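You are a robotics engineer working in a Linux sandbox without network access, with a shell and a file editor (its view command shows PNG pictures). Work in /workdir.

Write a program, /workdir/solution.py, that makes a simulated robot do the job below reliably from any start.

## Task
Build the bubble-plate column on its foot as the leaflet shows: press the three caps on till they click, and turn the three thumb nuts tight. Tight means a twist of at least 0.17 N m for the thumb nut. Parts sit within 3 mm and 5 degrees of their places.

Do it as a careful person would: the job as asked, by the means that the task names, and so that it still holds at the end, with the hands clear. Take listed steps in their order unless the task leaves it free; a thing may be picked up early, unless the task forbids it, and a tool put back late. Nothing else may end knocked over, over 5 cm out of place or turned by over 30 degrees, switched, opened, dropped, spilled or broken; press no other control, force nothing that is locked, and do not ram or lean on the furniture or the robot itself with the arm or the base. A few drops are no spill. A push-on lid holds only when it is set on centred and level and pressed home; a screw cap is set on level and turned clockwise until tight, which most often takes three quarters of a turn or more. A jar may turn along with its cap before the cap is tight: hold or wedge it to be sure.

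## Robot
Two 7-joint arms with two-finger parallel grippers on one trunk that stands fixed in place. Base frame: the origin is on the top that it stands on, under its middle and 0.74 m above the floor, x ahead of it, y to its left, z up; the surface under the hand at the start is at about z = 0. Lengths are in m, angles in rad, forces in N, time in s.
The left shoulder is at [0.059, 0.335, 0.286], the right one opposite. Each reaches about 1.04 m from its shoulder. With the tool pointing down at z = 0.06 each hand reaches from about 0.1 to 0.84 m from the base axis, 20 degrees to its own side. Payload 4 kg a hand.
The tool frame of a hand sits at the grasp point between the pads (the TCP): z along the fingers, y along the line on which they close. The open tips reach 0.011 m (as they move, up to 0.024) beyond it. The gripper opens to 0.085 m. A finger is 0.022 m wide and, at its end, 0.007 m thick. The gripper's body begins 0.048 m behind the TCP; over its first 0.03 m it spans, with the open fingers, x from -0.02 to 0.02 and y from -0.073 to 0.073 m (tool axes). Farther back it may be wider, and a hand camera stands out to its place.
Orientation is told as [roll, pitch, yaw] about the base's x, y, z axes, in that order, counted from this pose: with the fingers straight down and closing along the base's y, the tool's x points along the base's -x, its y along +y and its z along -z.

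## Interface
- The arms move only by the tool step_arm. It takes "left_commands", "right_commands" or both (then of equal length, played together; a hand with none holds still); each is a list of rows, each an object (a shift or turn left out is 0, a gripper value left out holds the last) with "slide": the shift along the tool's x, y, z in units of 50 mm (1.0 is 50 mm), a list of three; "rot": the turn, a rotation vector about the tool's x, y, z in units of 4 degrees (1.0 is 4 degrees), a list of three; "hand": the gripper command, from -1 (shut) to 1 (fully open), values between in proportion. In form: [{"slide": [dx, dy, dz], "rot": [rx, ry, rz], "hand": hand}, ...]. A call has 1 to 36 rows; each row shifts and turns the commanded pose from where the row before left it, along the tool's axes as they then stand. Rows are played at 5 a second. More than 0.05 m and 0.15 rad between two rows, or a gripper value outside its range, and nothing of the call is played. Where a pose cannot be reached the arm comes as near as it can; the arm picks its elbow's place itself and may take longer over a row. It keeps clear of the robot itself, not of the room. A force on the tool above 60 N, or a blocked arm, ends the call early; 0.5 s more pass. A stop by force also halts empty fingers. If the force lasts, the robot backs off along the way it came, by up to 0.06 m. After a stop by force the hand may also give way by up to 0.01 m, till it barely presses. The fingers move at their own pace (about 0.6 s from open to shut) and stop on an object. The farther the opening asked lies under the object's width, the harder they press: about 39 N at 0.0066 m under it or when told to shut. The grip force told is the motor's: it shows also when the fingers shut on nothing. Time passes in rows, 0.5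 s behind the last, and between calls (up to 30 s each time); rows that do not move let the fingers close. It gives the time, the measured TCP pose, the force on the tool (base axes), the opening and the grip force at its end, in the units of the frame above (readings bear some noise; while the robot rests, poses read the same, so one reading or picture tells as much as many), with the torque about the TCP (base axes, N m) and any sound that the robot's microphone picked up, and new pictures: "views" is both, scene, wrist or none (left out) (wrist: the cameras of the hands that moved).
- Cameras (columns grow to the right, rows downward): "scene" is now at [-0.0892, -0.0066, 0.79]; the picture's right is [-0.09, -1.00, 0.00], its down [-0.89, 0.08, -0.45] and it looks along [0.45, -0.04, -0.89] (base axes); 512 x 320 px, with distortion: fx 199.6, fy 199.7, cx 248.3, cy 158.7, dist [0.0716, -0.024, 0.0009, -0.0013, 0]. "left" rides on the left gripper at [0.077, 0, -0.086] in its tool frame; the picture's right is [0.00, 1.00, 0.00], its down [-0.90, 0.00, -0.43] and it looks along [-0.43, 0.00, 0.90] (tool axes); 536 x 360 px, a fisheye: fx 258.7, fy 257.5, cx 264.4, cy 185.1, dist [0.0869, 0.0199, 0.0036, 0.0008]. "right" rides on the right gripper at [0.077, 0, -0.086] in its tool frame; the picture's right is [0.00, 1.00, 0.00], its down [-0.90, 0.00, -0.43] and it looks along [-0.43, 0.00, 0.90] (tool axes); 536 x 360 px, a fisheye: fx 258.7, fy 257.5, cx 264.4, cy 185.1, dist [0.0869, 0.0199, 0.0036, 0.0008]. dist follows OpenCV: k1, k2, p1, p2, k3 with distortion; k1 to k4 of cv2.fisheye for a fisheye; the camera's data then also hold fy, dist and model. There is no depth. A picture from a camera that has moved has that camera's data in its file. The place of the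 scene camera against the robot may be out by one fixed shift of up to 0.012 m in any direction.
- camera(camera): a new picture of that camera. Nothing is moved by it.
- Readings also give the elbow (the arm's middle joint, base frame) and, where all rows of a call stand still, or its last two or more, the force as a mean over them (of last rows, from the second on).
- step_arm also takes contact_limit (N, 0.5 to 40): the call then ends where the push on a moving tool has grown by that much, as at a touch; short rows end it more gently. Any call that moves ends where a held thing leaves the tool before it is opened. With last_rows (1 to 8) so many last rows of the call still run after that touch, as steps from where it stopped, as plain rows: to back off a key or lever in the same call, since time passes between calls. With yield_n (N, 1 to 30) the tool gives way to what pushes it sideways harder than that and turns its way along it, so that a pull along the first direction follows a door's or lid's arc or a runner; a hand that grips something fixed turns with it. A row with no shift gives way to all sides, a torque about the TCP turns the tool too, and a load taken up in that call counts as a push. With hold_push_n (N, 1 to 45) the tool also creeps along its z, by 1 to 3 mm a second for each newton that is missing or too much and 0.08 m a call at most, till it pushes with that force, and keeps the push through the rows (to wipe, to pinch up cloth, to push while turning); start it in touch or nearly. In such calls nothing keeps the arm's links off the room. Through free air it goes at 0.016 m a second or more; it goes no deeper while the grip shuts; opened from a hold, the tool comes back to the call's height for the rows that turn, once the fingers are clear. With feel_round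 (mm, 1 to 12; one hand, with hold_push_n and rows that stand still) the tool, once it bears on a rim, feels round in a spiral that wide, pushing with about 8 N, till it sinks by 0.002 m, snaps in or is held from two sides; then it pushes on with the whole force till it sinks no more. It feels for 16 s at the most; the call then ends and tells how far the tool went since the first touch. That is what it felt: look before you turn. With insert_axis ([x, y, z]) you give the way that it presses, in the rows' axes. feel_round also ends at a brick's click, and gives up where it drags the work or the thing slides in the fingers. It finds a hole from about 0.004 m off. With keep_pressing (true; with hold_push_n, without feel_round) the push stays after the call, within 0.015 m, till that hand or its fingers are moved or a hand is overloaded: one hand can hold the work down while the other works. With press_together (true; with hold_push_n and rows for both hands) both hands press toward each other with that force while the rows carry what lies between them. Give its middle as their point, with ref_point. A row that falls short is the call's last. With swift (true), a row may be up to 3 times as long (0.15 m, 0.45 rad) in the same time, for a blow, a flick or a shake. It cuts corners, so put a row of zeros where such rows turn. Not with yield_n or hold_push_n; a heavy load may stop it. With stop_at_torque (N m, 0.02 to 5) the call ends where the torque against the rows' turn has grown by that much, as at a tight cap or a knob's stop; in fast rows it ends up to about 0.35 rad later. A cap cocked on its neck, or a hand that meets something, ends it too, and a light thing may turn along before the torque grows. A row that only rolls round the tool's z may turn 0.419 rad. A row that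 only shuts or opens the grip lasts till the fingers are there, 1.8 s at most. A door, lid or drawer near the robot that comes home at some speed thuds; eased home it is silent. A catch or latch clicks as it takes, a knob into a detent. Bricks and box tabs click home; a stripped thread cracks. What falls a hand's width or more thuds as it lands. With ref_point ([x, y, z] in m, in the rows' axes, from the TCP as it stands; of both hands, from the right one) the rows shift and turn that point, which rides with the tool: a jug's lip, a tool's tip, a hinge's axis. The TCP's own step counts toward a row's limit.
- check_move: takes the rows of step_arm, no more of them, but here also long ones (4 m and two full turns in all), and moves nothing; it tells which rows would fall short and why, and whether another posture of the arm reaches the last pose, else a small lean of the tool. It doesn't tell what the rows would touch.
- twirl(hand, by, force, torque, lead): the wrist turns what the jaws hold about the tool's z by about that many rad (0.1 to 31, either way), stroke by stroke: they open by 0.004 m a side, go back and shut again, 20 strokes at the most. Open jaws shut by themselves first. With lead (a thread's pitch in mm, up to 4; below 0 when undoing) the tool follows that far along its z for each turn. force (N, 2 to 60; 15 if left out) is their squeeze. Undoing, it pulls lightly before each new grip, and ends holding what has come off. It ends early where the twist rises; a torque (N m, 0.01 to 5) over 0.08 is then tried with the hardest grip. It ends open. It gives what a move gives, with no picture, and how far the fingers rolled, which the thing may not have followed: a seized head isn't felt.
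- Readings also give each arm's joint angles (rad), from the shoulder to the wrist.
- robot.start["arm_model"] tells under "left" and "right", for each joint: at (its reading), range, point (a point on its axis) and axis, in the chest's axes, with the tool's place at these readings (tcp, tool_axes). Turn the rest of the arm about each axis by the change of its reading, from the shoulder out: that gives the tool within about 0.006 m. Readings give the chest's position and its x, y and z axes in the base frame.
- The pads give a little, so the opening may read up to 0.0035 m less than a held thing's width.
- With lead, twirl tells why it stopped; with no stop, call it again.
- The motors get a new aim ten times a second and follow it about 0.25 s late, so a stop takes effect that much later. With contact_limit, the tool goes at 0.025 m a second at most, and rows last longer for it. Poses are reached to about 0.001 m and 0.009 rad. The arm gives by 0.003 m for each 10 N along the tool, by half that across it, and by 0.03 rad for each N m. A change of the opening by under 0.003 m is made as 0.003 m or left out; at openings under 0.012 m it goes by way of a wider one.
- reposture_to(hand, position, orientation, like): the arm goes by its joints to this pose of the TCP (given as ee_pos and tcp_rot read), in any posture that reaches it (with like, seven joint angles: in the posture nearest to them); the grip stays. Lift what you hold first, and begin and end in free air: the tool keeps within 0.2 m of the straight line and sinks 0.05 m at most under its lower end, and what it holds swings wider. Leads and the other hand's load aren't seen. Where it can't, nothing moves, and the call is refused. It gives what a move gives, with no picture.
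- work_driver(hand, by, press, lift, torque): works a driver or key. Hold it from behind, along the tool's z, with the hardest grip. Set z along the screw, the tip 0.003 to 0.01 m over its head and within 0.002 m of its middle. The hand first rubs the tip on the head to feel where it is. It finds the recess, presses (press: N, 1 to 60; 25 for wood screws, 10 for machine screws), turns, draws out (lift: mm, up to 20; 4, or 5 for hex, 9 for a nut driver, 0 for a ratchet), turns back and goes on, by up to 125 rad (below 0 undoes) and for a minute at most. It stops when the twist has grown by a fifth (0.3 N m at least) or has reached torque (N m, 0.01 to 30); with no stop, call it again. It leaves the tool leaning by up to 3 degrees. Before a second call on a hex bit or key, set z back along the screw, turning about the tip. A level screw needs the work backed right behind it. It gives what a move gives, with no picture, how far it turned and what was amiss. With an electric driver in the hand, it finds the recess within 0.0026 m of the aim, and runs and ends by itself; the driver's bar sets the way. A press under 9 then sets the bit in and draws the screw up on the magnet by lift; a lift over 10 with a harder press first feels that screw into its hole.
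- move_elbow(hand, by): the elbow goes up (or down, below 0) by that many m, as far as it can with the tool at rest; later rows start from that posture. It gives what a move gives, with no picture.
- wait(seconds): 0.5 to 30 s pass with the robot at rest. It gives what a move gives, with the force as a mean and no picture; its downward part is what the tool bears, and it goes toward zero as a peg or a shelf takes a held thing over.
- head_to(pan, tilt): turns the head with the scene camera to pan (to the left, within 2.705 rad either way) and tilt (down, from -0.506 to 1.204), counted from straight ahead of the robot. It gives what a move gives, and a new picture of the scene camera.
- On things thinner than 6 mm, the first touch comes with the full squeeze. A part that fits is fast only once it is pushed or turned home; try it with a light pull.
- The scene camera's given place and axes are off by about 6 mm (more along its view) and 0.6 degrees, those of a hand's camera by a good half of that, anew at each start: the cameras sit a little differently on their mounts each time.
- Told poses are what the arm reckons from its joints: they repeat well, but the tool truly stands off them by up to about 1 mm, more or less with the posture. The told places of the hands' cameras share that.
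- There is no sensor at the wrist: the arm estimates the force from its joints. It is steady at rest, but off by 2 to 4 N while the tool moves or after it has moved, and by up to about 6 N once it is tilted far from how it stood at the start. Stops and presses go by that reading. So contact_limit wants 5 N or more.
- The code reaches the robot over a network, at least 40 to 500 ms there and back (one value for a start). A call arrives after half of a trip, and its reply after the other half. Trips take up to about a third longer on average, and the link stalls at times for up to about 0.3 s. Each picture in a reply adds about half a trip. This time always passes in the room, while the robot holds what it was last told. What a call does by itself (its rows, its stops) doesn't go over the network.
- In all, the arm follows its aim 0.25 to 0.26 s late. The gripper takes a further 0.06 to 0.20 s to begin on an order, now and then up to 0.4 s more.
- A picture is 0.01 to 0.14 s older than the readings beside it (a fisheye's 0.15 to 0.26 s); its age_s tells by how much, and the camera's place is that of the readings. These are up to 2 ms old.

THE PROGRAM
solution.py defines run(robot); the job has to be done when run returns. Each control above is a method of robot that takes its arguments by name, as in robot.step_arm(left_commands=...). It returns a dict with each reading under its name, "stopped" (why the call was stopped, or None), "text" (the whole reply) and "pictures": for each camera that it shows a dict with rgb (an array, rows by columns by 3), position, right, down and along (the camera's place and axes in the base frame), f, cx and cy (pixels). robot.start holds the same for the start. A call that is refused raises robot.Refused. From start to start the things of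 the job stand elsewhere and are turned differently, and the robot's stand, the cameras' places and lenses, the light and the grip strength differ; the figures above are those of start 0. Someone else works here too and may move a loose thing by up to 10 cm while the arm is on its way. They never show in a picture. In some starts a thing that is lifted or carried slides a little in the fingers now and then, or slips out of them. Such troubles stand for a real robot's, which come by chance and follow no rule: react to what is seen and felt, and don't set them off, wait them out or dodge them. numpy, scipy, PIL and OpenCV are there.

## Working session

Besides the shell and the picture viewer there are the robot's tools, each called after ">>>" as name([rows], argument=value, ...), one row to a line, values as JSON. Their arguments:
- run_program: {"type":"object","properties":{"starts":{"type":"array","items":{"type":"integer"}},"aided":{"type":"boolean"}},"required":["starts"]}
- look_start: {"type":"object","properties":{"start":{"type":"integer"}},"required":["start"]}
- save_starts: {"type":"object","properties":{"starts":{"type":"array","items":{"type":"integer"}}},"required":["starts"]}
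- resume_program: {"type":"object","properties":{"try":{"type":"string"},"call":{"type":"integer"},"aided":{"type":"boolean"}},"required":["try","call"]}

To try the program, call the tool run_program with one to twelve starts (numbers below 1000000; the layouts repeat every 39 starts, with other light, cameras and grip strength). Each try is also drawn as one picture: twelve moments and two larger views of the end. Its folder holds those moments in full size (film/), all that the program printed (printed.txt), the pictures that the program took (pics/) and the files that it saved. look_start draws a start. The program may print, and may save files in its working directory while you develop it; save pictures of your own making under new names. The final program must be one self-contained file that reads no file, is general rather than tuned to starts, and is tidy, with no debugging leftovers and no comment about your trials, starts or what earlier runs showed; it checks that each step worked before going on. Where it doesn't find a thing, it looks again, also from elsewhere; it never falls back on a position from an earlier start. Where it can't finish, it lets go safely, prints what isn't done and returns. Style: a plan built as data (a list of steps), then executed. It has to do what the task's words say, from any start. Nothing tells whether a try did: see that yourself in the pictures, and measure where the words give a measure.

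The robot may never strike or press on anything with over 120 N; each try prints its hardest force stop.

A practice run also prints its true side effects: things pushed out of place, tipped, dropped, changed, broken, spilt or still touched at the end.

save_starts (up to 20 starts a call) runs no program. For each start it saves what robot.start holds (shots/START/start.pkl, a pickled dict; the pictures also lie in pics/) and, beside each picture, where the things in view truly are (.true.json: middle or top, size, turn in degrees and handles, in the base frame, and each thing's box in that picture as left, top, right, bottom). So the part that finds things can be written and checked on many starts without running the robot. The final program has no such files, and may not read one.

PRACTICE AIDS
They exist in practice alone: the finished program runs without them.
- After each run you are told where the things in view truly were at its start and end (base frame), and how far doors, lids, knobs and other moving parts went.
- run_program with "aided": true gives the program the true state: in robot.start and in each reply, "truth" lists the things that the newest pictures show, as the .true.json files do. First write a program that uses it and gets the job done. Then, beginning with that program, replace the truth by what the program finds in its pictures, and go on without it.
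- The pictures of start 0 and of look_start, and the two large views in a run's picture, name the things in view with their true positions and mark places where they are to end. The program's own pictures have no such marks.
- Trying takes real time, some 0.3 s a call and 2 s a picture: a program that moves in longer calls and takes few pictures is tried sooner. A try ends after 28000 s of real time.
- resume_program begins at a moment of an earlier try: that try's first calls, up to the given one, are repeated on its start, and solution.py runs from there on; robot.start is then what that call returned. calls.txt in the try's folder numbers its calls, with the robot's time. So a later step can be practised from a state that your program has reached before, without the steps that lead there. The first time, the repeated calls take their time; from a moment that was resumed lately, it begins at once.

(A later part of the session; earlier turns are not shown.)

```bash
cd /workdir; cat src/f_room.py src/g_world.py
```

```text
# ---------------------------------------------------------------- moving about

class Room:
    """What one arm must keep clear of just now: points with a radius each, the wall and the table."""
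    AMPLE = 0.03

    def __init__(self, arm, table, points, other):
        self.arm, self.table = arm, table
        self.points = np.vstack([points, other[0]])
        self.radii = np.r_[np.zeros(len(points)), other[1]]
        self.tall = (self.points[:, 2] > 0.1) & (np.hypot(*(self.points - arm.shoulder)[:, :2].T) > 0.07)

    @cached_property
    def tree(self):
        return cKDTree(self.points[self.radii == 0])

    def gap(self, T, width):
        """The least room round the hand and the arm at this pose, up to ample."""
        local = apply(inverse(T), self.points)
        near = (np.abs(local - [0.02, 0, -0.165]) < (self.radii + self.AMPLE)[:, None] + [0.08, 0.075, 0.195]).all(1)
        corners, links = apply(T, hand_corners(width)), self.arm.links(*self.arm.joints(T))
        return min((gaps(local[near], hand_boxes(width)) - self.radii[near]).min(initial=self.AMPLE),
                   (cdist(links, self.points[self.tall]) - self.radii[self.tall]).min() - LINK_RADIUS - 0.01,
                   self.table.to_wall(corners).min() - 0.025,
                   self.table.to_wall(links).min() - LINK_RADIUS - 0.025)

    def free(self, T, width, load=None):
        """The same, counting the table top and what the hand holds."""
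        least = min(self.gap(T, width), lowest(T, width))
        if load is not None:
            skin = apply(T @ load.pose, load.shape.skin[::len(load.shape.skin) // 300 + 1])
            least = min(least, skin[:, 2].min(), self.tree.query(skin, distance_upper_bound=self.AMPLE)[0].min())
        return least

    def clear_of(self, T, way, width):
        """The nearest pose along this way that is higher than a loose part can be, and as clear of things as it gets."""
        load, best, most = self.arm.load, T, -np.inf
        for distance in np.arange(0, 0.25, 0.005):
            out = shifted(T, distance * way)
            height = min(lowest(out, width), apply(out, load.skin)[:, 2].min() if load else 1)
            space = self.free(out, width, load) if height > 0.085 else height - 1
            if space > most + 1 * MM:
                best, most = out, space
            if space > 0.016 or height > 0.18 or self.arm.strain(shifted(out, 0.005 * way), TURN) > 1.02:
                break
        return best

    def easiest(self, poses, width):
        """The best of these tool poses for fingers round a part that wide: its cost, the pose and their opening."""
        def effort(T):
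            if slant_cost(T) == np.inf or min(lowest(T, width), lowest(T, spread)) < 0.8 * MM or self.arm.shuns(T):
                return np.inf
            strain = max(self.arm.strain(T), self.arm.strain(shifted(T, 0.11 * UP)))
            return strain ** 6 + slant_cost(T) + 4 * T[2, 1] ** 2 if strain < 0.99 else np.inf

        def crowding(T, opening, backs):
            least = self.AMPLE
            for back in backs:
                least = min(least, self.gap(shifted(T, back * outward(T)), opening))
                if least < 0.7 * MM:
                    return np.inf
            return 2 * max(0, 1 - least / (7 * MM)) ** 2

        best, spread = (np.inf, None, None), round(min(width + 16 * MM, FULL_OPEN), 4)
        for cost, T in sorted(((effort(T), T) for T in poses), key=lambda choice: choice[0]):
            shut = crowding(T, width, (0,)) if cost < best[0] else np.inf
            for spare, price in ((16 * MM, 0.0), (7 * MM, 0.3)):
                if cost + shut + price < best[0]:
                    opening = round(min(width + spare, FULL_OPEN), 4)
                    total = cost + price + max(shut, crowding(T, opening, (0, 0.02, 0.045, 0.08)))
                    best = (total, T, opening) if total < best[0] else best
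        return best

    def route(self, goal, width):
        """Legs of a way to the goal: up, round the shoulder and down, no higher than it takes to keep clear."""
        arm = self.arm
        a, b = arm.present_posture(), arm.posture(goal)
        wanted = min(0.022, *(self.free(T, width, arm.load) - 2 * MM for T in (arm.aim, goal)))
        best, most = None, min(wanted, 4 * MM)
        for detour, height in itertools.product(range(4), (0, 0.1, 0.14, 0.18, 0.22, 0.27, 0.32, 0.38)):
            up, over = arm.raised(a, height), arm.raised(b, height)
            clear = np.r_[0.4, (a[1] + b[1]) / 4, max(up[2], over[2])]
            between = [[], [np.r_[over[:3], up[3:]]], [np.r_[up[:3], over[3:]]],
                       [np.r_[clear, up[3:]], np.r_[clear, over[3:]]]][detour]
            stations = [a, up, *between, over, b]
            legs = [arm.sweep(p, q) for p, q in zip(stations, stations[1:]) if not np.allclose(p, q)] or [[goal]]
            least = wanted
            for T in itertools.chain(*legs):
                least = min(least, self.free(T, width, arm.load)) if arm.strain(T, TURN) < 1.04 else -1
                if least < most:
                    break
            else:
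                best, most = legs, least
                if least >= wanted:
                    break
        return best

    def travel(self, goal, width=None):
        arm = self.arm
        legs = self.route(goal, max(arm.width, width or 0))
        if legs is None:
            raise Trouble(f"there is no clear way for the {arm.name} arm")
        arm.parked = False
        for leg in legs:
            stopped = arm.follow(leg, 0.025 if arm.load else 0.04, width)
            if stopped:
                raise Trouble(f"the {arm.name} arm was {stopped}")
            arm.raise_elbow()
        arm.settle(goal)

    def look_pose(self, target, eye, yaw=None, period=TURN, haste=1.0):
        """The handiest tool pose that has the camera at the eye and the target in full view, with its cost."""
        arm, choices = self.arm, []
        heading, roll = np.arctan2(*(eye - arm.shoulder)[1::-1]), arm.present_posture()[3]
        for lean, turn in itertools.product(np.array([0, 15, -15, 30, -30, 45]) * DEG, np.arange(0, TURN, 15 * DEG)):
            R = rot(polar(lean, heading - 90 * DEG)) @ (spin(turn) @ DOWN)[:3, :3]
            T = pose(eye - R @ CAMERA_MOUNT[:3, 3], R)
            x, y, z = apply(inverse(T @ CAMERA_MOUNT), target)
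            aside, down = np.arctan2(x, z), np.arctan2(y, z)
            if abs(aside) < 36 * DEG and -31 * DEG < down < 1 * DEG and arm.strain(T) < 0.95 and not arm.shuns(T):
                cost = 2 * abs(lean) + 3 * (down + 14 * DEG) ** 2 + aside ** 2 + arm.strain(T) ** 4
                cost += 0.15 * haste * abs(arm.posture(T)[3] - roll) + (0 if yaw is None else abs(wrap(turn - yaw, period)))
                choices.append((cost, T))
        choices.sort(key=lambda choice: choice[0])
        return next(((cost, T) for cost, T in choices if self.free(T, FULL_OPEN) > 0.018), (np.inf, None))


# ---------------------------------------------------------------- what the robot knows

class World:
    def __init__(self, robot):
        self.robot = robot
        readings = dict(robot.start)
        self.arms = [Arm(robot, name, readings) for name in ("left", "right")]
        self.table = None
        self.fixtures = [Thing(TRUNK, pose())]
        self.column, self.loose = [], []
        self.clutter = np.zeros((0, 3))
        self.seated, self.tried, self.clicked = {}, set(), set()
        self.last_seen = {}

    def other(self, arm):
        return self.arms[arm is self.arms[0]]

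    def room(self, arm, but=(), other=None):
        """The room for this arm; unless told where the other one is, it is taken to be parked."""
        things = [thing.skin for thing in self.fixtures + self.column + self.loose if thing not in but]
        return Room(arm, self.table, np.vstack([self.clutter, *things]), other or self.other(arm).berth)

    def travel(self, arm, goal, width=None):
        self.park(self.other(arm))
        self.room(arm).travel(goal, width)

    def park(self, arm):
        """Takes the arm out to its own side, as far as the wall allows."""
        if arm.parked:
            return
        room = self.room(arm, other=self.other(arm).body())
        places = [arm.from_posture([0.29, arm.side * heading * DEG, 0.38, np.pi, 0, 0]) for heading in range(70, -40, -10)]
        room.travel(next((T for T in places if room.free(T, FULL_OPEN) > 0.02), places[-1]))
        arm.parked, arm.berth = True, arm.body()

    def look(self, arm, target, eye, **wishes):
        """A view of the target from the eye, or None if the arm cannot put its camera there."""
        self.park(self.other(arm))
        room = self.room(arm)
        _, T = room.look_pose(target, eye, **wishes)
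        if T is None or room.route(T, FULL_OPEN) is None:
            return None
        room.travel(T, FULL_OPEN)
        return arm.picture()

    def look_round(self, target, height, arms=None, count=3):
        """Views of the target from several sides and from that high over it, by the arm that has it easiest."""
        views = []
        for arm in sorted(arms or self.arms, key=lambda arm: (arm.foot is None, abs(apart(arm.shoulder, target) - 0.48))):
            heading = np.arctan2(*(target - arm.shoulder)[1::-1])
            rolls = np.linspace(70, 290, count)[::1 if arm.present_posture()[3] < np.pi else -1]
            for yaw in heading + rolls * DEG:
                eyes = (target + polar(-0.36 * height, yaw, height * higher) for higher in (1.0, 1.3, 1.7))
                views += itertools.islice(filter(None, (self.look(arm, target, eye, yaw=yaw) for eye in eyes)), 1)
            if len(views) >= 2:
                break
        return views

    def find_table(self):
        for pan, tilt in ((0, 1.05), (0.4, 1.15), (-0.4, 1.15)):
            self.table = find_table(View(self.robot.head_to(pan=pan, tilt=tilt)["pictures"]["scene"]))
            if self.table is not None:
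                return
        raise Trouble("the mat is not to be seen")

    def survey(self, offset=0.0):
        """Views of the whole mat from above the leaflet's height, each by the arm that has it easier."""
        rows = np.linspace(0.48, -0.48, 9) + offset
        spots = [apply(self.table.frame, np.array([-back, row, 0]))
                 for back, order in ((0.27, 1), (0.5, -1)) for row in rows[::order]]
        wishes = {"yaw": yaw_of(self.table.frame) + 90 * DEG, "period": TURN / 2}
        for arm in self.arms:
            self.park(arm)
        rooms = [self.room(arm) for arm in self.arms]
        chosen = [min(rooms, key=lambda room: room.look_pose(spot, spot + 0.405 * UP, haste=0, **wishes)[0]).arm
                  for spot in spots]
        views = [self.look(arm, spot, spot + 0.405 * UP, **wishes)
                 for arm in self.arms for spot, by in zip(spots, chosen) if by is arm]
        return [view for view in views if view is not None]

    def chart(self, views, spot=None, reach=0.0):
        corners = apply(self.table.frame, ground((-0.8, -0.6), (0.01, 0.61), 0.4).reshape(-1, 3))
        low, high = (corners.min(0), corners.max(0)) if spot is None else (spot - reach, spot + reach)
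        chart = Chart(views, self.table, low, high, self.fixtures[1:])
        for thing in self.fixtures + self.column[:1]:
            chart.explain(thing, 0.008 if thing.shape is FOOT else 0.014)
        return chart

    def find_fixtures(self, views):
        leaflet = find_leaflet(self.chart(views), self.table)
        if leaflet is None:
            raise Trouble("the leaflet is not to be seen")
        note("leaflet", tell(leaflet.pose))  #D
        self.fixtures.append(leaflet)

    def circle_foot(self, arm, foot):
        """Close views of the foot, with the hand turned differently for each."""
        heading = np.arctan2(*(foot.pose[:3, 3] - arm.shoulder)[1::-1])
        stations = [(45, 0.22, 0.25, 0), (100, 0.31, 0.1, 0.45), (150, 0.21, 0.3, -0.25),
                    (205, 0.21, 0.2, 0.25), (260, 0.31, 0.35, -0.45), (315, 0.22, 0.25, 0)]
        ring, views = foot.pose[:3, 3] + 0.048 * UP, []
        for roll, height, ahead, aside in stations[::1 if arm.present_posture()[3] < np.pi else -1]:
            yaw = heading + roll * DEG
            views.append(self.look(arm, ring, ring + height * apply(spin(yaw), np.array([-ahead, aside, 1])), yaw=yaw))
        return [view for view in views if view is not None]

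    def find_foot(self, views):
        """Finds the foot, and calibrates each hand's camera on it."""
        for foot in find_foot(self.chart(views), views)[:3]:
            self.clutter = circle(foot.pose[:3, 3] + FOOT.height * UP, ROD_CIRCLE * MM, 5 * MM)[0]
            for arm in sorted(self.arms, key=lambda arm: abs(apart(arm.shoulder, foot.pose) - 0.48)):
                close = self.circle_foot(arm, foot)
                far = best_views([view for view in views if view.arm is arm], foot.pose[:3, 3] + 0.048 * UP, 4)
                fit = calibrate(arm, foot, close + far, 1 * MM if self.column else 20 * MM)
                note("calibrated", arm.name, len(close), len(far), tell(fit.pose), round(fit.support, 2), np.round(arm.camera_fix * np.r_[[1e3] * 7, 1, 1], 1))  #D
                if fit.support < SURE:
                    arm.camera_fix = np.zeros(9)
                    if len(close) >= 3 and not self.column:
                        break
                elif len(close) >= 3:
                    arm.foot, foot = fit.pose, fit
                    self.column = [fit]
            if self.column:
                self.clutter = np.zeros((0, 3))
                return
        raise Trouble("the foot is not to be seen")

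    def missing(self):
        known = self.column + self.loose + [arm.load for arm in self.arms if arm.load]
        return [shape for shape, count in PARTS.items() if sum(thing.shape is shape for thing in known) < count]

    def things(self, but=None):
        return [thing for thing in self.fixtures + self.column + self.loose if thing is not but]

    def lose(self, thing):
        self.last_seen[thing.shape] = thing.middle * [1, 1, 0]
        self.loose = [other for other in self.loose if other is not thing]

    def admit(self, chart, found, least):
        """Takes the best of these finds for the parts that are missing; tells whether it took any."""
        before = len(self.loose)
        for thing in sorted(found, key=lambda thing: -thing.support):
            taken = any(np.linalg.norm(thing.middle - other.middle) < 0.018 for other in self.loose[before:])
            if thing.support > least and thing.shape in self.missing() and not taken:
                self.loose.append(thing)
                chart.explain(thing)
                note("  found", thing.shape.name, tell(thing.pose), round(thing.support, 2))  #D
        return len(self.loose) > before

    def update(self, views, spot=None, reach=0.0):
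        """Brings what is known of the loose things up to date, on the whole mat or round a spot."""
        chart = self.chart(views, spot, reach)
        for thing in list(self.loose):
            if chart.knows(thing.middle[None])[0]:
                others = around(thing.middle, self.things(thing))
                again = fitted([thing, *at_other_levels(thing)], best_views(views, thing.middle + thing.shape.middle, 6, others), disc(4 * MM, MM), others)
                note("  again", thing.shape.name, tell(again.pose), round(again.support, 2))  #D
                if again.support < LIKELY:
                    self.lose(thing)
                    continue
                thing.pose, thing.support = again.pose, again.support
            chart.explain(thing)
        for shape in self.missing():
            if shape.radius > 0.02:
                self.admit(chart, find_large(shape, chart, views, self.things()), LIKELY)
        for thorough in (False, True, True):
            shapes, found = [shape for shape in self.missing() if shape.radius < 0.02], []
            for blob in chart.blobs() if shapes else ():
                if len(blob) < 200:
                    found += find_small(shapes, blob, views, self.things(), any_way_up=thorough)
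                elif thorough and len(blob) < 2500:
                    found += find_small(shapes, blob, views, self.things(), LEVELS)
            if thorough and shapes and len(self.column) == 1 and chart.knows(self.column[0].middle[None])[0]:
                found += find_small(shapes, self.column[0].pose[:3, 3] + disc(0.028, 2 * MM), views, self.things(), (0.008,))
            if not self.admit(chart, found, LIKELY if thorough else SURE) and thorough:
                break
        self.map_clutter(chart, views)

    def map_clutter(self, chart, views):
        """Whatever else stands on the mat: each unexplained place is taken to be as tall as the views allow."""
        base = np.vstack([np.zeros((0, 3)), *chart.blobs()])[::2]
        stacks = [self.clutter[~chart.knows(self.clutter)], base + 0.018 * UP]
        for height in (0.03, 0.045, 0.06):
            for view in views if len(base) else ():
                points = base + height * UP
                pixels = view.project(points)
                base = base[~view.shows(points, pixels) | (sample(view.tint, pixels[None])[0, :, 0] > 0.1)]
                if len(base) == 0:
                    break
            stacks.append(base + height * UP)
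        self.clutter = np.vstack(stacks)

    def take_stock(self):
        self.find_table()
        pickle.dump((self.table.frame, self.table.depth, self.table.length), open("table.pkl", "wb"))  #D
        views = self.survey()
        self.find_fixtures(views)
        self.find_foot(views)
        self.update(views)

    def inspect(self, spot, height=0.19, reach=0.11):
        """Looks closely at a spot on the mat and takes note of what is there."""
        views = self.look_round(spot * [1, 1, 0] + 0.015 * UP, height)
        if views:
            self.update(views, spot, reach)
        return views

    def settle_way_up(self, thing, views):
        """Some parts look much the same whichever way up they are, so every way is tried on them."""
        if thing.shape in TILTS:
            reach = 0.7 * thing.shape.radius
            patch, level = thing.middle * [1, 1, 0] + disc(reach, min(reach / 4, 3 * MM)), thing.skin[:, 2].min()
            fits = [fit for level in ((0.0, level) if level > 4 * MM else (0.0,))
                    for fit in find_small([thing.shape], patch, views, self.things(thing), (level,), True)]
            best = max(fits, key=lambda fit: fit.support)
            if best.support > thing.support + 0.02:
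                thing.pose, thing.support = best.pose, best.support

    def locate(self, shape, near=None):
        """A loose part of this shape with close views of it.

        Looks again, ever more widely, if it is not in its place or the views leave a doubt.
        """
        near, doubted = self.column[0].pose if near is None else near, []
        for offset in (None, None, 0.06, -0.03, 0.03):
            known = [thing for thing in self.loose if thing.shape is shape]
            if known:
                spot = max(known, key=lambda thing: min(thing.support, 0.5) - apart(thing.pose, near)).middle
                views = self.inspect(spot, 0.175 + 0.3 * shape.height)
                found = [thing for thing in self.loose if thing.shape is shape and apart(thing.middle, spot) < 0.02]
                if found and views:
                    self.settle_way_up(found[0], views)
                    if found[0].support > BEYOND_DOUBT.get(shape, SURE):
                        return found[0], views
                    doubted.append((found[0], views))
                    self.loose.remove(found[0])
            if shape in self.missing():
                if offset is None and shape in self.last_seen:
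                    self.inspect(self.last_seen.pop(shape), 0.3, 0.2)
                else:
                    self.update(self.survey(offset or 0.0))
        if not doubted:
            raise Trouble(f"the {shape.name} is not to be found")
        thing, views = max(doubted, key=lambda doubt: doubt[0].support)
        self.loose = [thing] + [other for other in self.loose
                                if other.shape is not shape or other.support > SURE and apart(other.middle, thing.middle) > 0.02]
        return thing, views
```

```bash
cd /workdir; cat src/h_grasp.py
```

```text
# ---------------------------------------------------------------- taking hold and setting down

@dataclass(frozen=True)
class Hold:
    """Where a part can be pinched, in millimetres: upright strips (bottom, top) at a place, the part's width there,
    heights for the finger tips when they come from above, the best first, and how far the tool may lean."""
    place: tuple
    strips: tuple
    width: float
    tips: tuple
    most_lean: int
    yaws: tuple = (0,)


HOLDS = {PLATE: Hold((10.25, 0), ((9, 18),), 44.4, (9.5, 12), 45, (0, 180)),
         PIPE: Hold((0, 0), ((24, 48), (0, 16)), 12.4, (34, 38, 42), 150),
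         CAP: Hold((0, 0), ((0, 19),), 19.6, (10, 12, 6), 150),
         GLASS: Hold((0, 0), ((35, 70),), 75, (50, 58), 60),
         GASKET: Hold((0, 34.5), ((6, 10),), 11.5, (2, 4.5, 6), 30, (0, 180)),
         FLANGE: Hold((0, 0), ((10, 36),), 35, (14, 22), 45, tuple(range(0, 120, 20))),
         NUT: Hold((0, 0), ((6, 16),), 23.8, (5.5, 8, 10), 150)}
EASY = 3.6
IN_HAND = np.array([0.6 * MM, 3 * MM, 0.5 * MM, 0.3 * DEG, 0.3 * DEG, 0])
FIRM = np.array([0.15 * MM, 0.3 * MM, 0.15 * MM, 0.15 * DEG, 0.15 * DEG, 0])
SLIDING = np.array([4 * MM, 1 * MM, 4 * MM, 1 * DEG, 4 * DEG, 0])


@dataclass
class Grasp:
    cost: float
    arm: Arm = None
    tool: np.ndarray = None
    grip: np.ndarray = None
    opening: float = 0.0
    goal: np.ndarray = None


def width_of(shape):
    return round(HOLDS[shape].width * MM, 4)


def turns_of(shape):
    """The turns about its own axis that leave a part as it was."""
    return [spin(angle) for angle in np.arange(0, TURN - 1e-6, shape.period or 4 * DEG)]


def pinched(shape, strip, grip):
    """The length of the strip that lies between the pads, as a share of what is needed to hold the part well."""
    points = np.array([[*HOLDS[shape].place, z] for z in np.arange(strip[0] + 0.5, strip[1])]) * MM
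    x, _, z = apply(inverse(grip), points).T
    return ((np.abs(x) < 9.5 * MM) & (z < tip_reach(width_of(shape)))).sum() / min(len(points), 10)


@lru_cache(maxsize=None)
def grips(shape, slanted):
    """Tool poses in the part's own axes that hold it, each with a cost."""
    hold, width, found = HOLDS[shape], width_of(shape), []
    ways = [(0.3 * rank, hold.strips[0], tip, 0, 0) for rank, tip in enumerate(hold.tips)]
    for strip, lean, depth in itertools.product(hold.strips * slanted, range(-hold.most_lean, hold.most_lean + 1, 15), (8, 5, 2)):
        heights = np.mean(strip) + np.array([0, 0.25 * np.ptp(strip) * np.sign(np.cos(lean * DEG))])
        ways += [(0.4 + (8 - depth) / 10, strip, height, lean, depth) for height in heights if lean]
    for (cost, strip, height, lean, depth), yaw, aside in itertools.product(ways, hold.yaws, (0, 4, -4, 8, -8)):
        grip = (pose(np.array([*hold.place, height]) * MM) @ spin(yaw * DEG) @ pose(rotation=rot([0, lean * DEG, 0]))
                @ DOWN @ pose([aside * MM, 0, depth * MM - tip_reach(width)]))
        share, skin = pinched(shape, strip, grip), apply(inverse(grip), shape.skin)
        if share >= 0.5 and gaps(skin, hand_boxes(round(width + 5 * MM, 4))).min() > 0.7 * MM:
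            found.append((cost + (aside / 8) ** 2 + max(0, 1 - share), grip))
    return found


def plan_grasp(world, thing, goals, slanted, start):
    """The easiest way to take a thing from a start such that the same grip can set it at a goal.

    Each goal is given with its arm.
    """
    shape, best, choices = thing.shape, Grasp(np.inf), []
    rooms = {arm: world.room(arm, but=[thing]) for arm, _ in goals}
    turns = np.array(turns_of(shape))
    for cost, grip in grips(shape, slanted):
        least = sum(min(map(slant_cost, place @ turns @ grip)) for place in (start, goals[0][1]))
        choices.append((cost + least, cost, grip))
    for least, cost, grip in sorted(choices, key=lambda choice: choice[0]):
        if least >= best.cost - 0.15:
            break
        picks = {arm: room.easiest(start @ turns @ grip, width_of(shape)) for arm, room in rooms.items()}
        for arm, goal in goals:
            taking, tool, opening = picks[arm]
            if cost + taking < best.cost:
                total = cost + taking + rooms[arm].easiest(goal @ turns @ grip, width_of(shape))[0]
                best = Grasp(total, arm, tool, grip, opening, goal) if total < best.cost else best
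    note("  grasp", shape.name, best.arm and (best.arm.name, round(best.cost, 2), best.opening, tell(inverse(start) @ best.tool @ DOWN), "tool", tell(best.tool @ DOWN)))  #D
    return best


def track(world, thing, views):
    """Fits the thing anew to these views. The last one must still show it in its place."""
    others = around(thing.middle, world.things(thing))
    leeway = np.minimum(leeway_of(thing) + TURNING * bool(thing.shape.period), [1, 1, 0.5 * MM, 1, 1, 1])
    last = refine(thing, views[-1:], leeway, others, (4, 2.5, 1.5))
    note("    track", thing.shape.name, np.round((last.middle - thing.middle) / MM, 1), round(last.support, 2), round(credit(last, views[-1:], others), 2))  #D
    if credit(last, views[-1:], others) < 0.7 * LIKELY or apart(last.middle, thing.middle) > 4 * MM:
        world.lose(thing)
        raise Trouble(f"the {thing.shape.name} is no longer in its place")
    thing.pose = refine(thing, views, leeway, others, (2.5, 1.5)).pose
    note("     ->", tell(thing.pose), versus(thing))  #D


def way_out(world, thing):
    """The least sideways shift that gets a thing out from under whatever hangs over it."""
    skin = thing.skin[::len(thing.skin) // 600 + 1]
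    points = np.vstack([other.skin for other in world.column + world.loose])
    points = points[(points[:, 2] > skin[:, 2].min() + 0.01) & (np.hypot(*(points - thing.middle)[:, :2].T) < 0.12)]
    tree = cKDTree(points[:, :2])
    for shift in sorted(disc(0.04, 4 * MM), key=np.linalg.norm) if len(points) else ():
        distances, nearest = tree.query((skin + shift)[:, :2])
        if not ((distances < 3 * MM) & (points[nearest, 2] > skin[:, 2])).any():
            return shift
    return np.zeros(3)


def fit_load(world, arm, view, start, leeway, reaches):
    """The held part's pose in the tool's axes, as the view shows it."""
    turning = TURNING * bool(start.shape.period)
    fit = refine(Thing(start.shape, view.tool @ start.pose), [view], leeway + turning, world.column, reaches, view.tool[:3, :3])
    return Thing(fit.shape, inverse(view.tool) @ fit.pose, fit.support)


def take(world, thing, views, grasp):
    """Picks the thing up, with a look at it before each move."""
    arm, shape, grip, way = grasp.arm, thing.shape, grasp.grip, outward(grasp.tool)
    thing.pose = grasp.tool @ inverse(grip)
    views = [view for view in views if view.arm is arm]
    world.travel(arm, world.room(arm).clear_of(grasp.tool, way, grasp.opening), grasp.opening)
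    for back in (0.008 + thing.skin[:, 2].max() - lowest(grasp.tool, width_of(shape)), 0.0):
        views.append(arm.picture())
        track(world, thing, views)
        arm.creep(shifted(thing.pose @ grip, back * way), 4 * MM if back else 2 * MM)
    views.append(arm.picture())
    track(world, thing, views)
    arm.grip(0)
    arm.rest()
    if abs(arm.width - width_of(shape)) > 3 * MM:
        raise Trouble(f"the fingers did not close on the {shape.name}")
    view = arm.picture()
    arm.load = fit_load(world, arm, view, Thing(shape, inverse(view.tool) @ thing.pose), IN_HAND, (4, 2.5, 1.5))
    arm.sighting = fit_load(world, arm, view, arm.load, SLIDING, (2, 1.5, 1.5))
    note("    held", tell(DOWN @ arm.load.pose), round(arm.load.support, 2), "planned", tell(DOWN @ inverse(grip)), "free", tell(DOWN @ arm.sighting.pose))  #D
    world.lose(thing)
    shift = way_out(world, thing)
    for step in [3 * MM * UP, shift, 8 * MM * UP] if shift.any() else [10 * MM * UP]:
        arm.go(shifted(arm.aim, step), 3 * MM)
    arm.go(world.room(arm).clear_of(arm.aim, UP, arm.width), 0.01)


def check_load(world, arm):
    """Looks how the part sits in the fingers now: as before, slid downward or, on clear evidence, in any other way."""
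    shape, before = arm.load.shape, arm.sighting
    if abs(arm.width - width_of(shape)) > 4 * MM:
        raise Trouble(f"the {shape.name} has left the fingers")
    view = arm.picture()
    down, shifts = -view.tool[2, :3], disc(0.012, MM)[:, [0, 2, 1]] @ view.tool[:3, :3].T

    def best(guesses, leeway, reaches):
        fits = (fit_load(world, arm, view, Thing(shape, guess), leeway, reaches) for guess in guesses)
        return max(fits, key=lambda fit: fit.support)

    pitched = (Thing(shape, view.tool @ pose(rotation=rot([0, pitch * DEG, 0])) @ before.pose) for pitch in range(-20, 21, 4))
    anywhere = max((slid(guess, [view], shifts, world.column) for guess in pitched), key=lambda guess: guess.support)
    firm = best([before.pose], FIRM, (1.5, 1.5))
    sunk = best([shifted(before.pose, depth * MM * down) for depth in np.arange(1.5, 14)],
                FIRM + np.r_[0.7 * MM * np.abs(down), 0, 0, 0], (1.5, 1.5))
    moved = best([before.pose, inverse(view.tool) @ anywhere.pose], SLIDING, (3, 2, 1.5, 1.5))
    now, _ = max(zip((firm, sunk, moved), (0, 0.1, 0.23)), key=lambda choice: choice[0].support - choice[1])
    change = now.pose @ inverse(before.pose)
    note("    load", np.round((now.middle - before.middle) / MM, 1), np.round(rotvec(change) / DEG, 1), round(before.support, 2), *(round(fit.support, 2) for fit in (firm, sunk, moved)), versus(Thing(shape, view.tool @ arm.load.pose)))  #D
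    if max(firm.support, sunk.support, moved.support) < 0.5 * before.support:
        raise Trouble(f"the {shape.name} is not to be seen in the fingers")
    if now is not firm:
        note("    SLID")  #D
        arm.load, arm.sighting = Thing(shape, change @ arm.load.pose), now


def bring(world, arm, goal, entry, blind=False):
    """Carries the held part to just above the height where it enters its place.

    Gives the tool's pose with the part at the goal, and the opening that lets it go there.
    """
    shape, room = arm.load.shape, world.room(arm)
    turns, chosen = [goal @ turn for turn in turns_of(shape)], None
    for stage in ("away", "over", "near"):
        held = arm.load
        if stage != "away" and not blind:
            check_load(world, arm)
        if chosen is None or arm.load is not held:
            _, tool, opening = room.easiest([T @ inverse(arm.load.pose) for T in turns], width_of(shape))
            if tool is None:
                raise Trouble(f"the {shape.name} sits badly in the fingers")
            chosen = tool
        over = room.clear_of(shifted(chosen, (entry - goal[2, 3]) * UP), UP, arm.width)
        if stage == "away":
            world.travel(arm, over)
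        else:
            if np.linalg.norm(rotvec(inverse(arm.aim) @ chosen)) > 12 * DEG:
                arm.go(room.clear_of(arm.aim, UP, arm.width), 0.01)
                world.travel(arm, over)
            arm.go(pose([*chosen[:2, 3], arm.aim[2, 3]], chosen[:3, :3]), 0.005)
            arm.creep(shifted(chosen, (entry - goal[2, 3] + (0.01 if stage == "over" else 0.004)) * UP), 4 * MM)
    return chosen, opening


def lower(arm, tool, slack, searches=0):
    """Lowers the held part until it is borne with the tool at this pose, feeling for the way in where it sticks."""
    def height():
        return (arm.pose - tool)[2, 3]

    arm.aim, track = arm.pose, tool
    for attempt in range(searches + 1):
        if attempt:
            arm.push(10, feel_round=4)
            track = arm.aim
            note("    felt", np.round((arm.pose - tool)[:3, 3] / MM, 1))  #D
        ends = [(max(height() - 0.012, 0), MM), (0.008, 3 * MM), (-slack - 4 * MM, MM)]
        for end, stride in ends if not attempt or height() > slack else ():
            if end < height() and arm.touch(pose([*track[:2, 3], tool[2, 3] + end], track[:3, :3]), stride):
                break
        note("    lower", np.round((arm.pose - tool)[:3, 3] / MM, 1))  #D
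        if abs(arm.width - width_of(arm.load.shape)) > 4 * MM or apart(arm.pose, tool) > 5 * MM:
            raise Trouble(f"the {arm.load.shape.name} has slid off its place")
        if height() < -slack - 2 * MM:
            raise Trouble(f"nothing bears the {arm.load.shape.name}")
        if height() < slack:
            return
    raise Trouble(f"the {arm.load.shape.name} does not go down into its place")


def let_go(world, arm, opening):
    """Opens the fingers and backs away; gives the part as it was left."""
    thing = Thing(arm.load.shape, arm.pose @ arm.load.pose, SURE)
    arm.grip(opening)
    arm.load = None
    world.loose.append(thing)
    withdraw(world, arm)
    return thing


def withdraw(world, arm):
    way = UP if arm.load else outward(arm.aim)
    arm.follow(arm.line(shifted(arm.aim, 0.012 * way)), 3 * MM)
    arm.follow(arm.line(world.room(arm).clear_of(arm.aim, way, arm.width)), 0.01)
    arm.rest()
    arm.aim = arm.pose


def leave_load(world, arm):
    """As a last resort, lowers the held part onto whatever is under it and lets go."""
    arm.touch(shifted(arm.aim, -arm.aim[2, 3] * UP), 2 * MM)
    let_go(world, arm, arm.width + 8 * MM)


def free_spots(world, shape, but=None):
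    """Free places on the mat for a part, those first that both arms reach well."""
    spots = ground((0.1, -0.5), (0.7, 0.5), 0.02).reshape(-1, 3)
    spots = spots[(world.table.margin(spots) > 0.12) & (world.table.to_wall(spots) > 0.25)]
    taken = np.vstack([world.clutter, *(thing.skin for thing in world.things(but))])
    space = cKDTree(taken[:, :2]).query(spots[:, :2])[0] - shape.radius
    reach = sum(((np.hypot(*(spots - arm.shoulder)[:, :2].T) - 0.47) / 0.2) ** 4 for arm in world.arms)
    crowd = np.maximum(0, 0.19 - np.hypot(*(spots - world.column[0].pose[:3, 3])[:, :2].T)) / 0.03
    cost = np.minimum(reach, 3 + 0.1 * reach) + crowd + (np.maximum(0, 0.08 - space) / 0.03) ** 2
    return spots[space > 0.03][np.argsort(cost[space > 0.03])]


def distinct_spots(world, shape, but=None):
    spots = []
    for spot in free_spots(world, shape, but):
        if len(spots) < 3 and all(apart(spot, other) > 0.09 for other in spots):
            spots.append(spot)
    return spots


def set_down(world, arm, goal, blind=False):
    """Puts the held part on the mat; blind, it does so without knowing just how the part sits in the fingers."""
    slack = 0.03 if blind else 4 * MM
    tool, opening = bring(world, arm, shifted(goal, slack * UP), goal[2, 3] + slack, blind)
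    idle = arm.borne
    lower(arm, shifted(tool, -slack * UP), slack)
    arm.ease(idle)
    let_go(world, arm, opening)


def put_away(world, arm, blind=False):
    """Sets the held part on a free spot, upright if its place in the fingers allows that."""
    shape, room = arm.load.shape, world.room(arm)
    stances = [(0.0, 0.0), *itertools.product([*TILTS.get(shape, ()), np.pi], np.arange(0, TURN, 45 * DEG))]
    for (tilt, yaw), spot in itertools.product(stances, distinct_spots(world, shape)):
        goal = resting(shape, spot, 0.0, tilt, yaw).pose
        if room.easiest([goal @ turn @ inverse(arm.load.pose) for turn in turns_of(shape)], width_of(shape))[0] < EASY:
            return set_down(world, arm, goal, blind)
    raise Trouble(f"there is no way to set the {shape.name} down")


def plans_aside(world, thing):
    """Grasps that stand the thing on a free spot, then grasps that lay it there such that the next one can stand it up."""
    def plan(start, goals):
        world.arms[0].rest()  # planning takes a while, and the link to the robot should not fall silent
        return plan_grasp(world, thing, [(arm, goal) for goal in goals for arm in world.arms], True, start)

    def lying(spot, yaw, short=0.0):
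        return resting(shape, spot, 0.0, TILTS[shape][0] + short, yaw).pose

    shape, starts = thing.shape, [thing.pose]
    spots = distinct_spots(world, shape, thing)
    if shape is GLASS:
        starts.append(thing.pose @ pose(shape.height * UP, rot([np.pi, 0, 0])))
    for spot, start in itertools.product(spots, starts):
        yield plan(start, [pose(spot)])
    for spot in spots if shape in TILTS else ():
        sequels = {yaw: plan(lying(spot, yaw), [pose(spot)]).cost for yaw in np.arange(0, TURN, 45 * DEG)}
        least = min(sequels.values())
        yaws = [yaw for yaw, cost in sequels.items() if cost < max(EASY, least + 0.3)]
        for short in (0, 15 * DEG) if yaws else ():
            grasp = plan(thing.pose, [lying(spot, yaw, short) for yaw in yaws])
            yield replace(grasp, cost=max(grasp.cost, least))


def stand_aside(world, thing, views, make_room=True):
    """Moves a part toward standing upright on a free spot, where it can be taken straight from above."""
    grasp = Grasp(np.inf)
    for plan in plans_aside(world, thing):
        grasp = plan if plan.cost < grasp.cost - 0.5 else grasp
        if grasp.cost < EASY:
            break
    if grasp.arm is None:
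        space = {other: apart(other.middle, thing.middle) - other.shape.radius for other in world.loose if other is not thing}
        neighbour = min(space, key=space.get, default=None)
        if not make_room or neighbour is None or space[neighbour] > 0.1:
            raise Trouble(f"there is no way to take the {thing.shape.name}")
        return stand_aside(world, *world.locate(neighbour.shape, neighbour.middle), False)
    spot = apply(grasp.goal, thing.shape.middle)
    world.inspect(spot, 0.25, 0.13)
    if not any(apart(spot, free) < 0.01 for free in free_spots(world, thing.shape, thing)):
        raise Trouble(f"the spot for the {thing.shape.name} is not free")
    take(world, thing, views, grasp)
    set_down(world, grasp.arm, grasp.goal)
```

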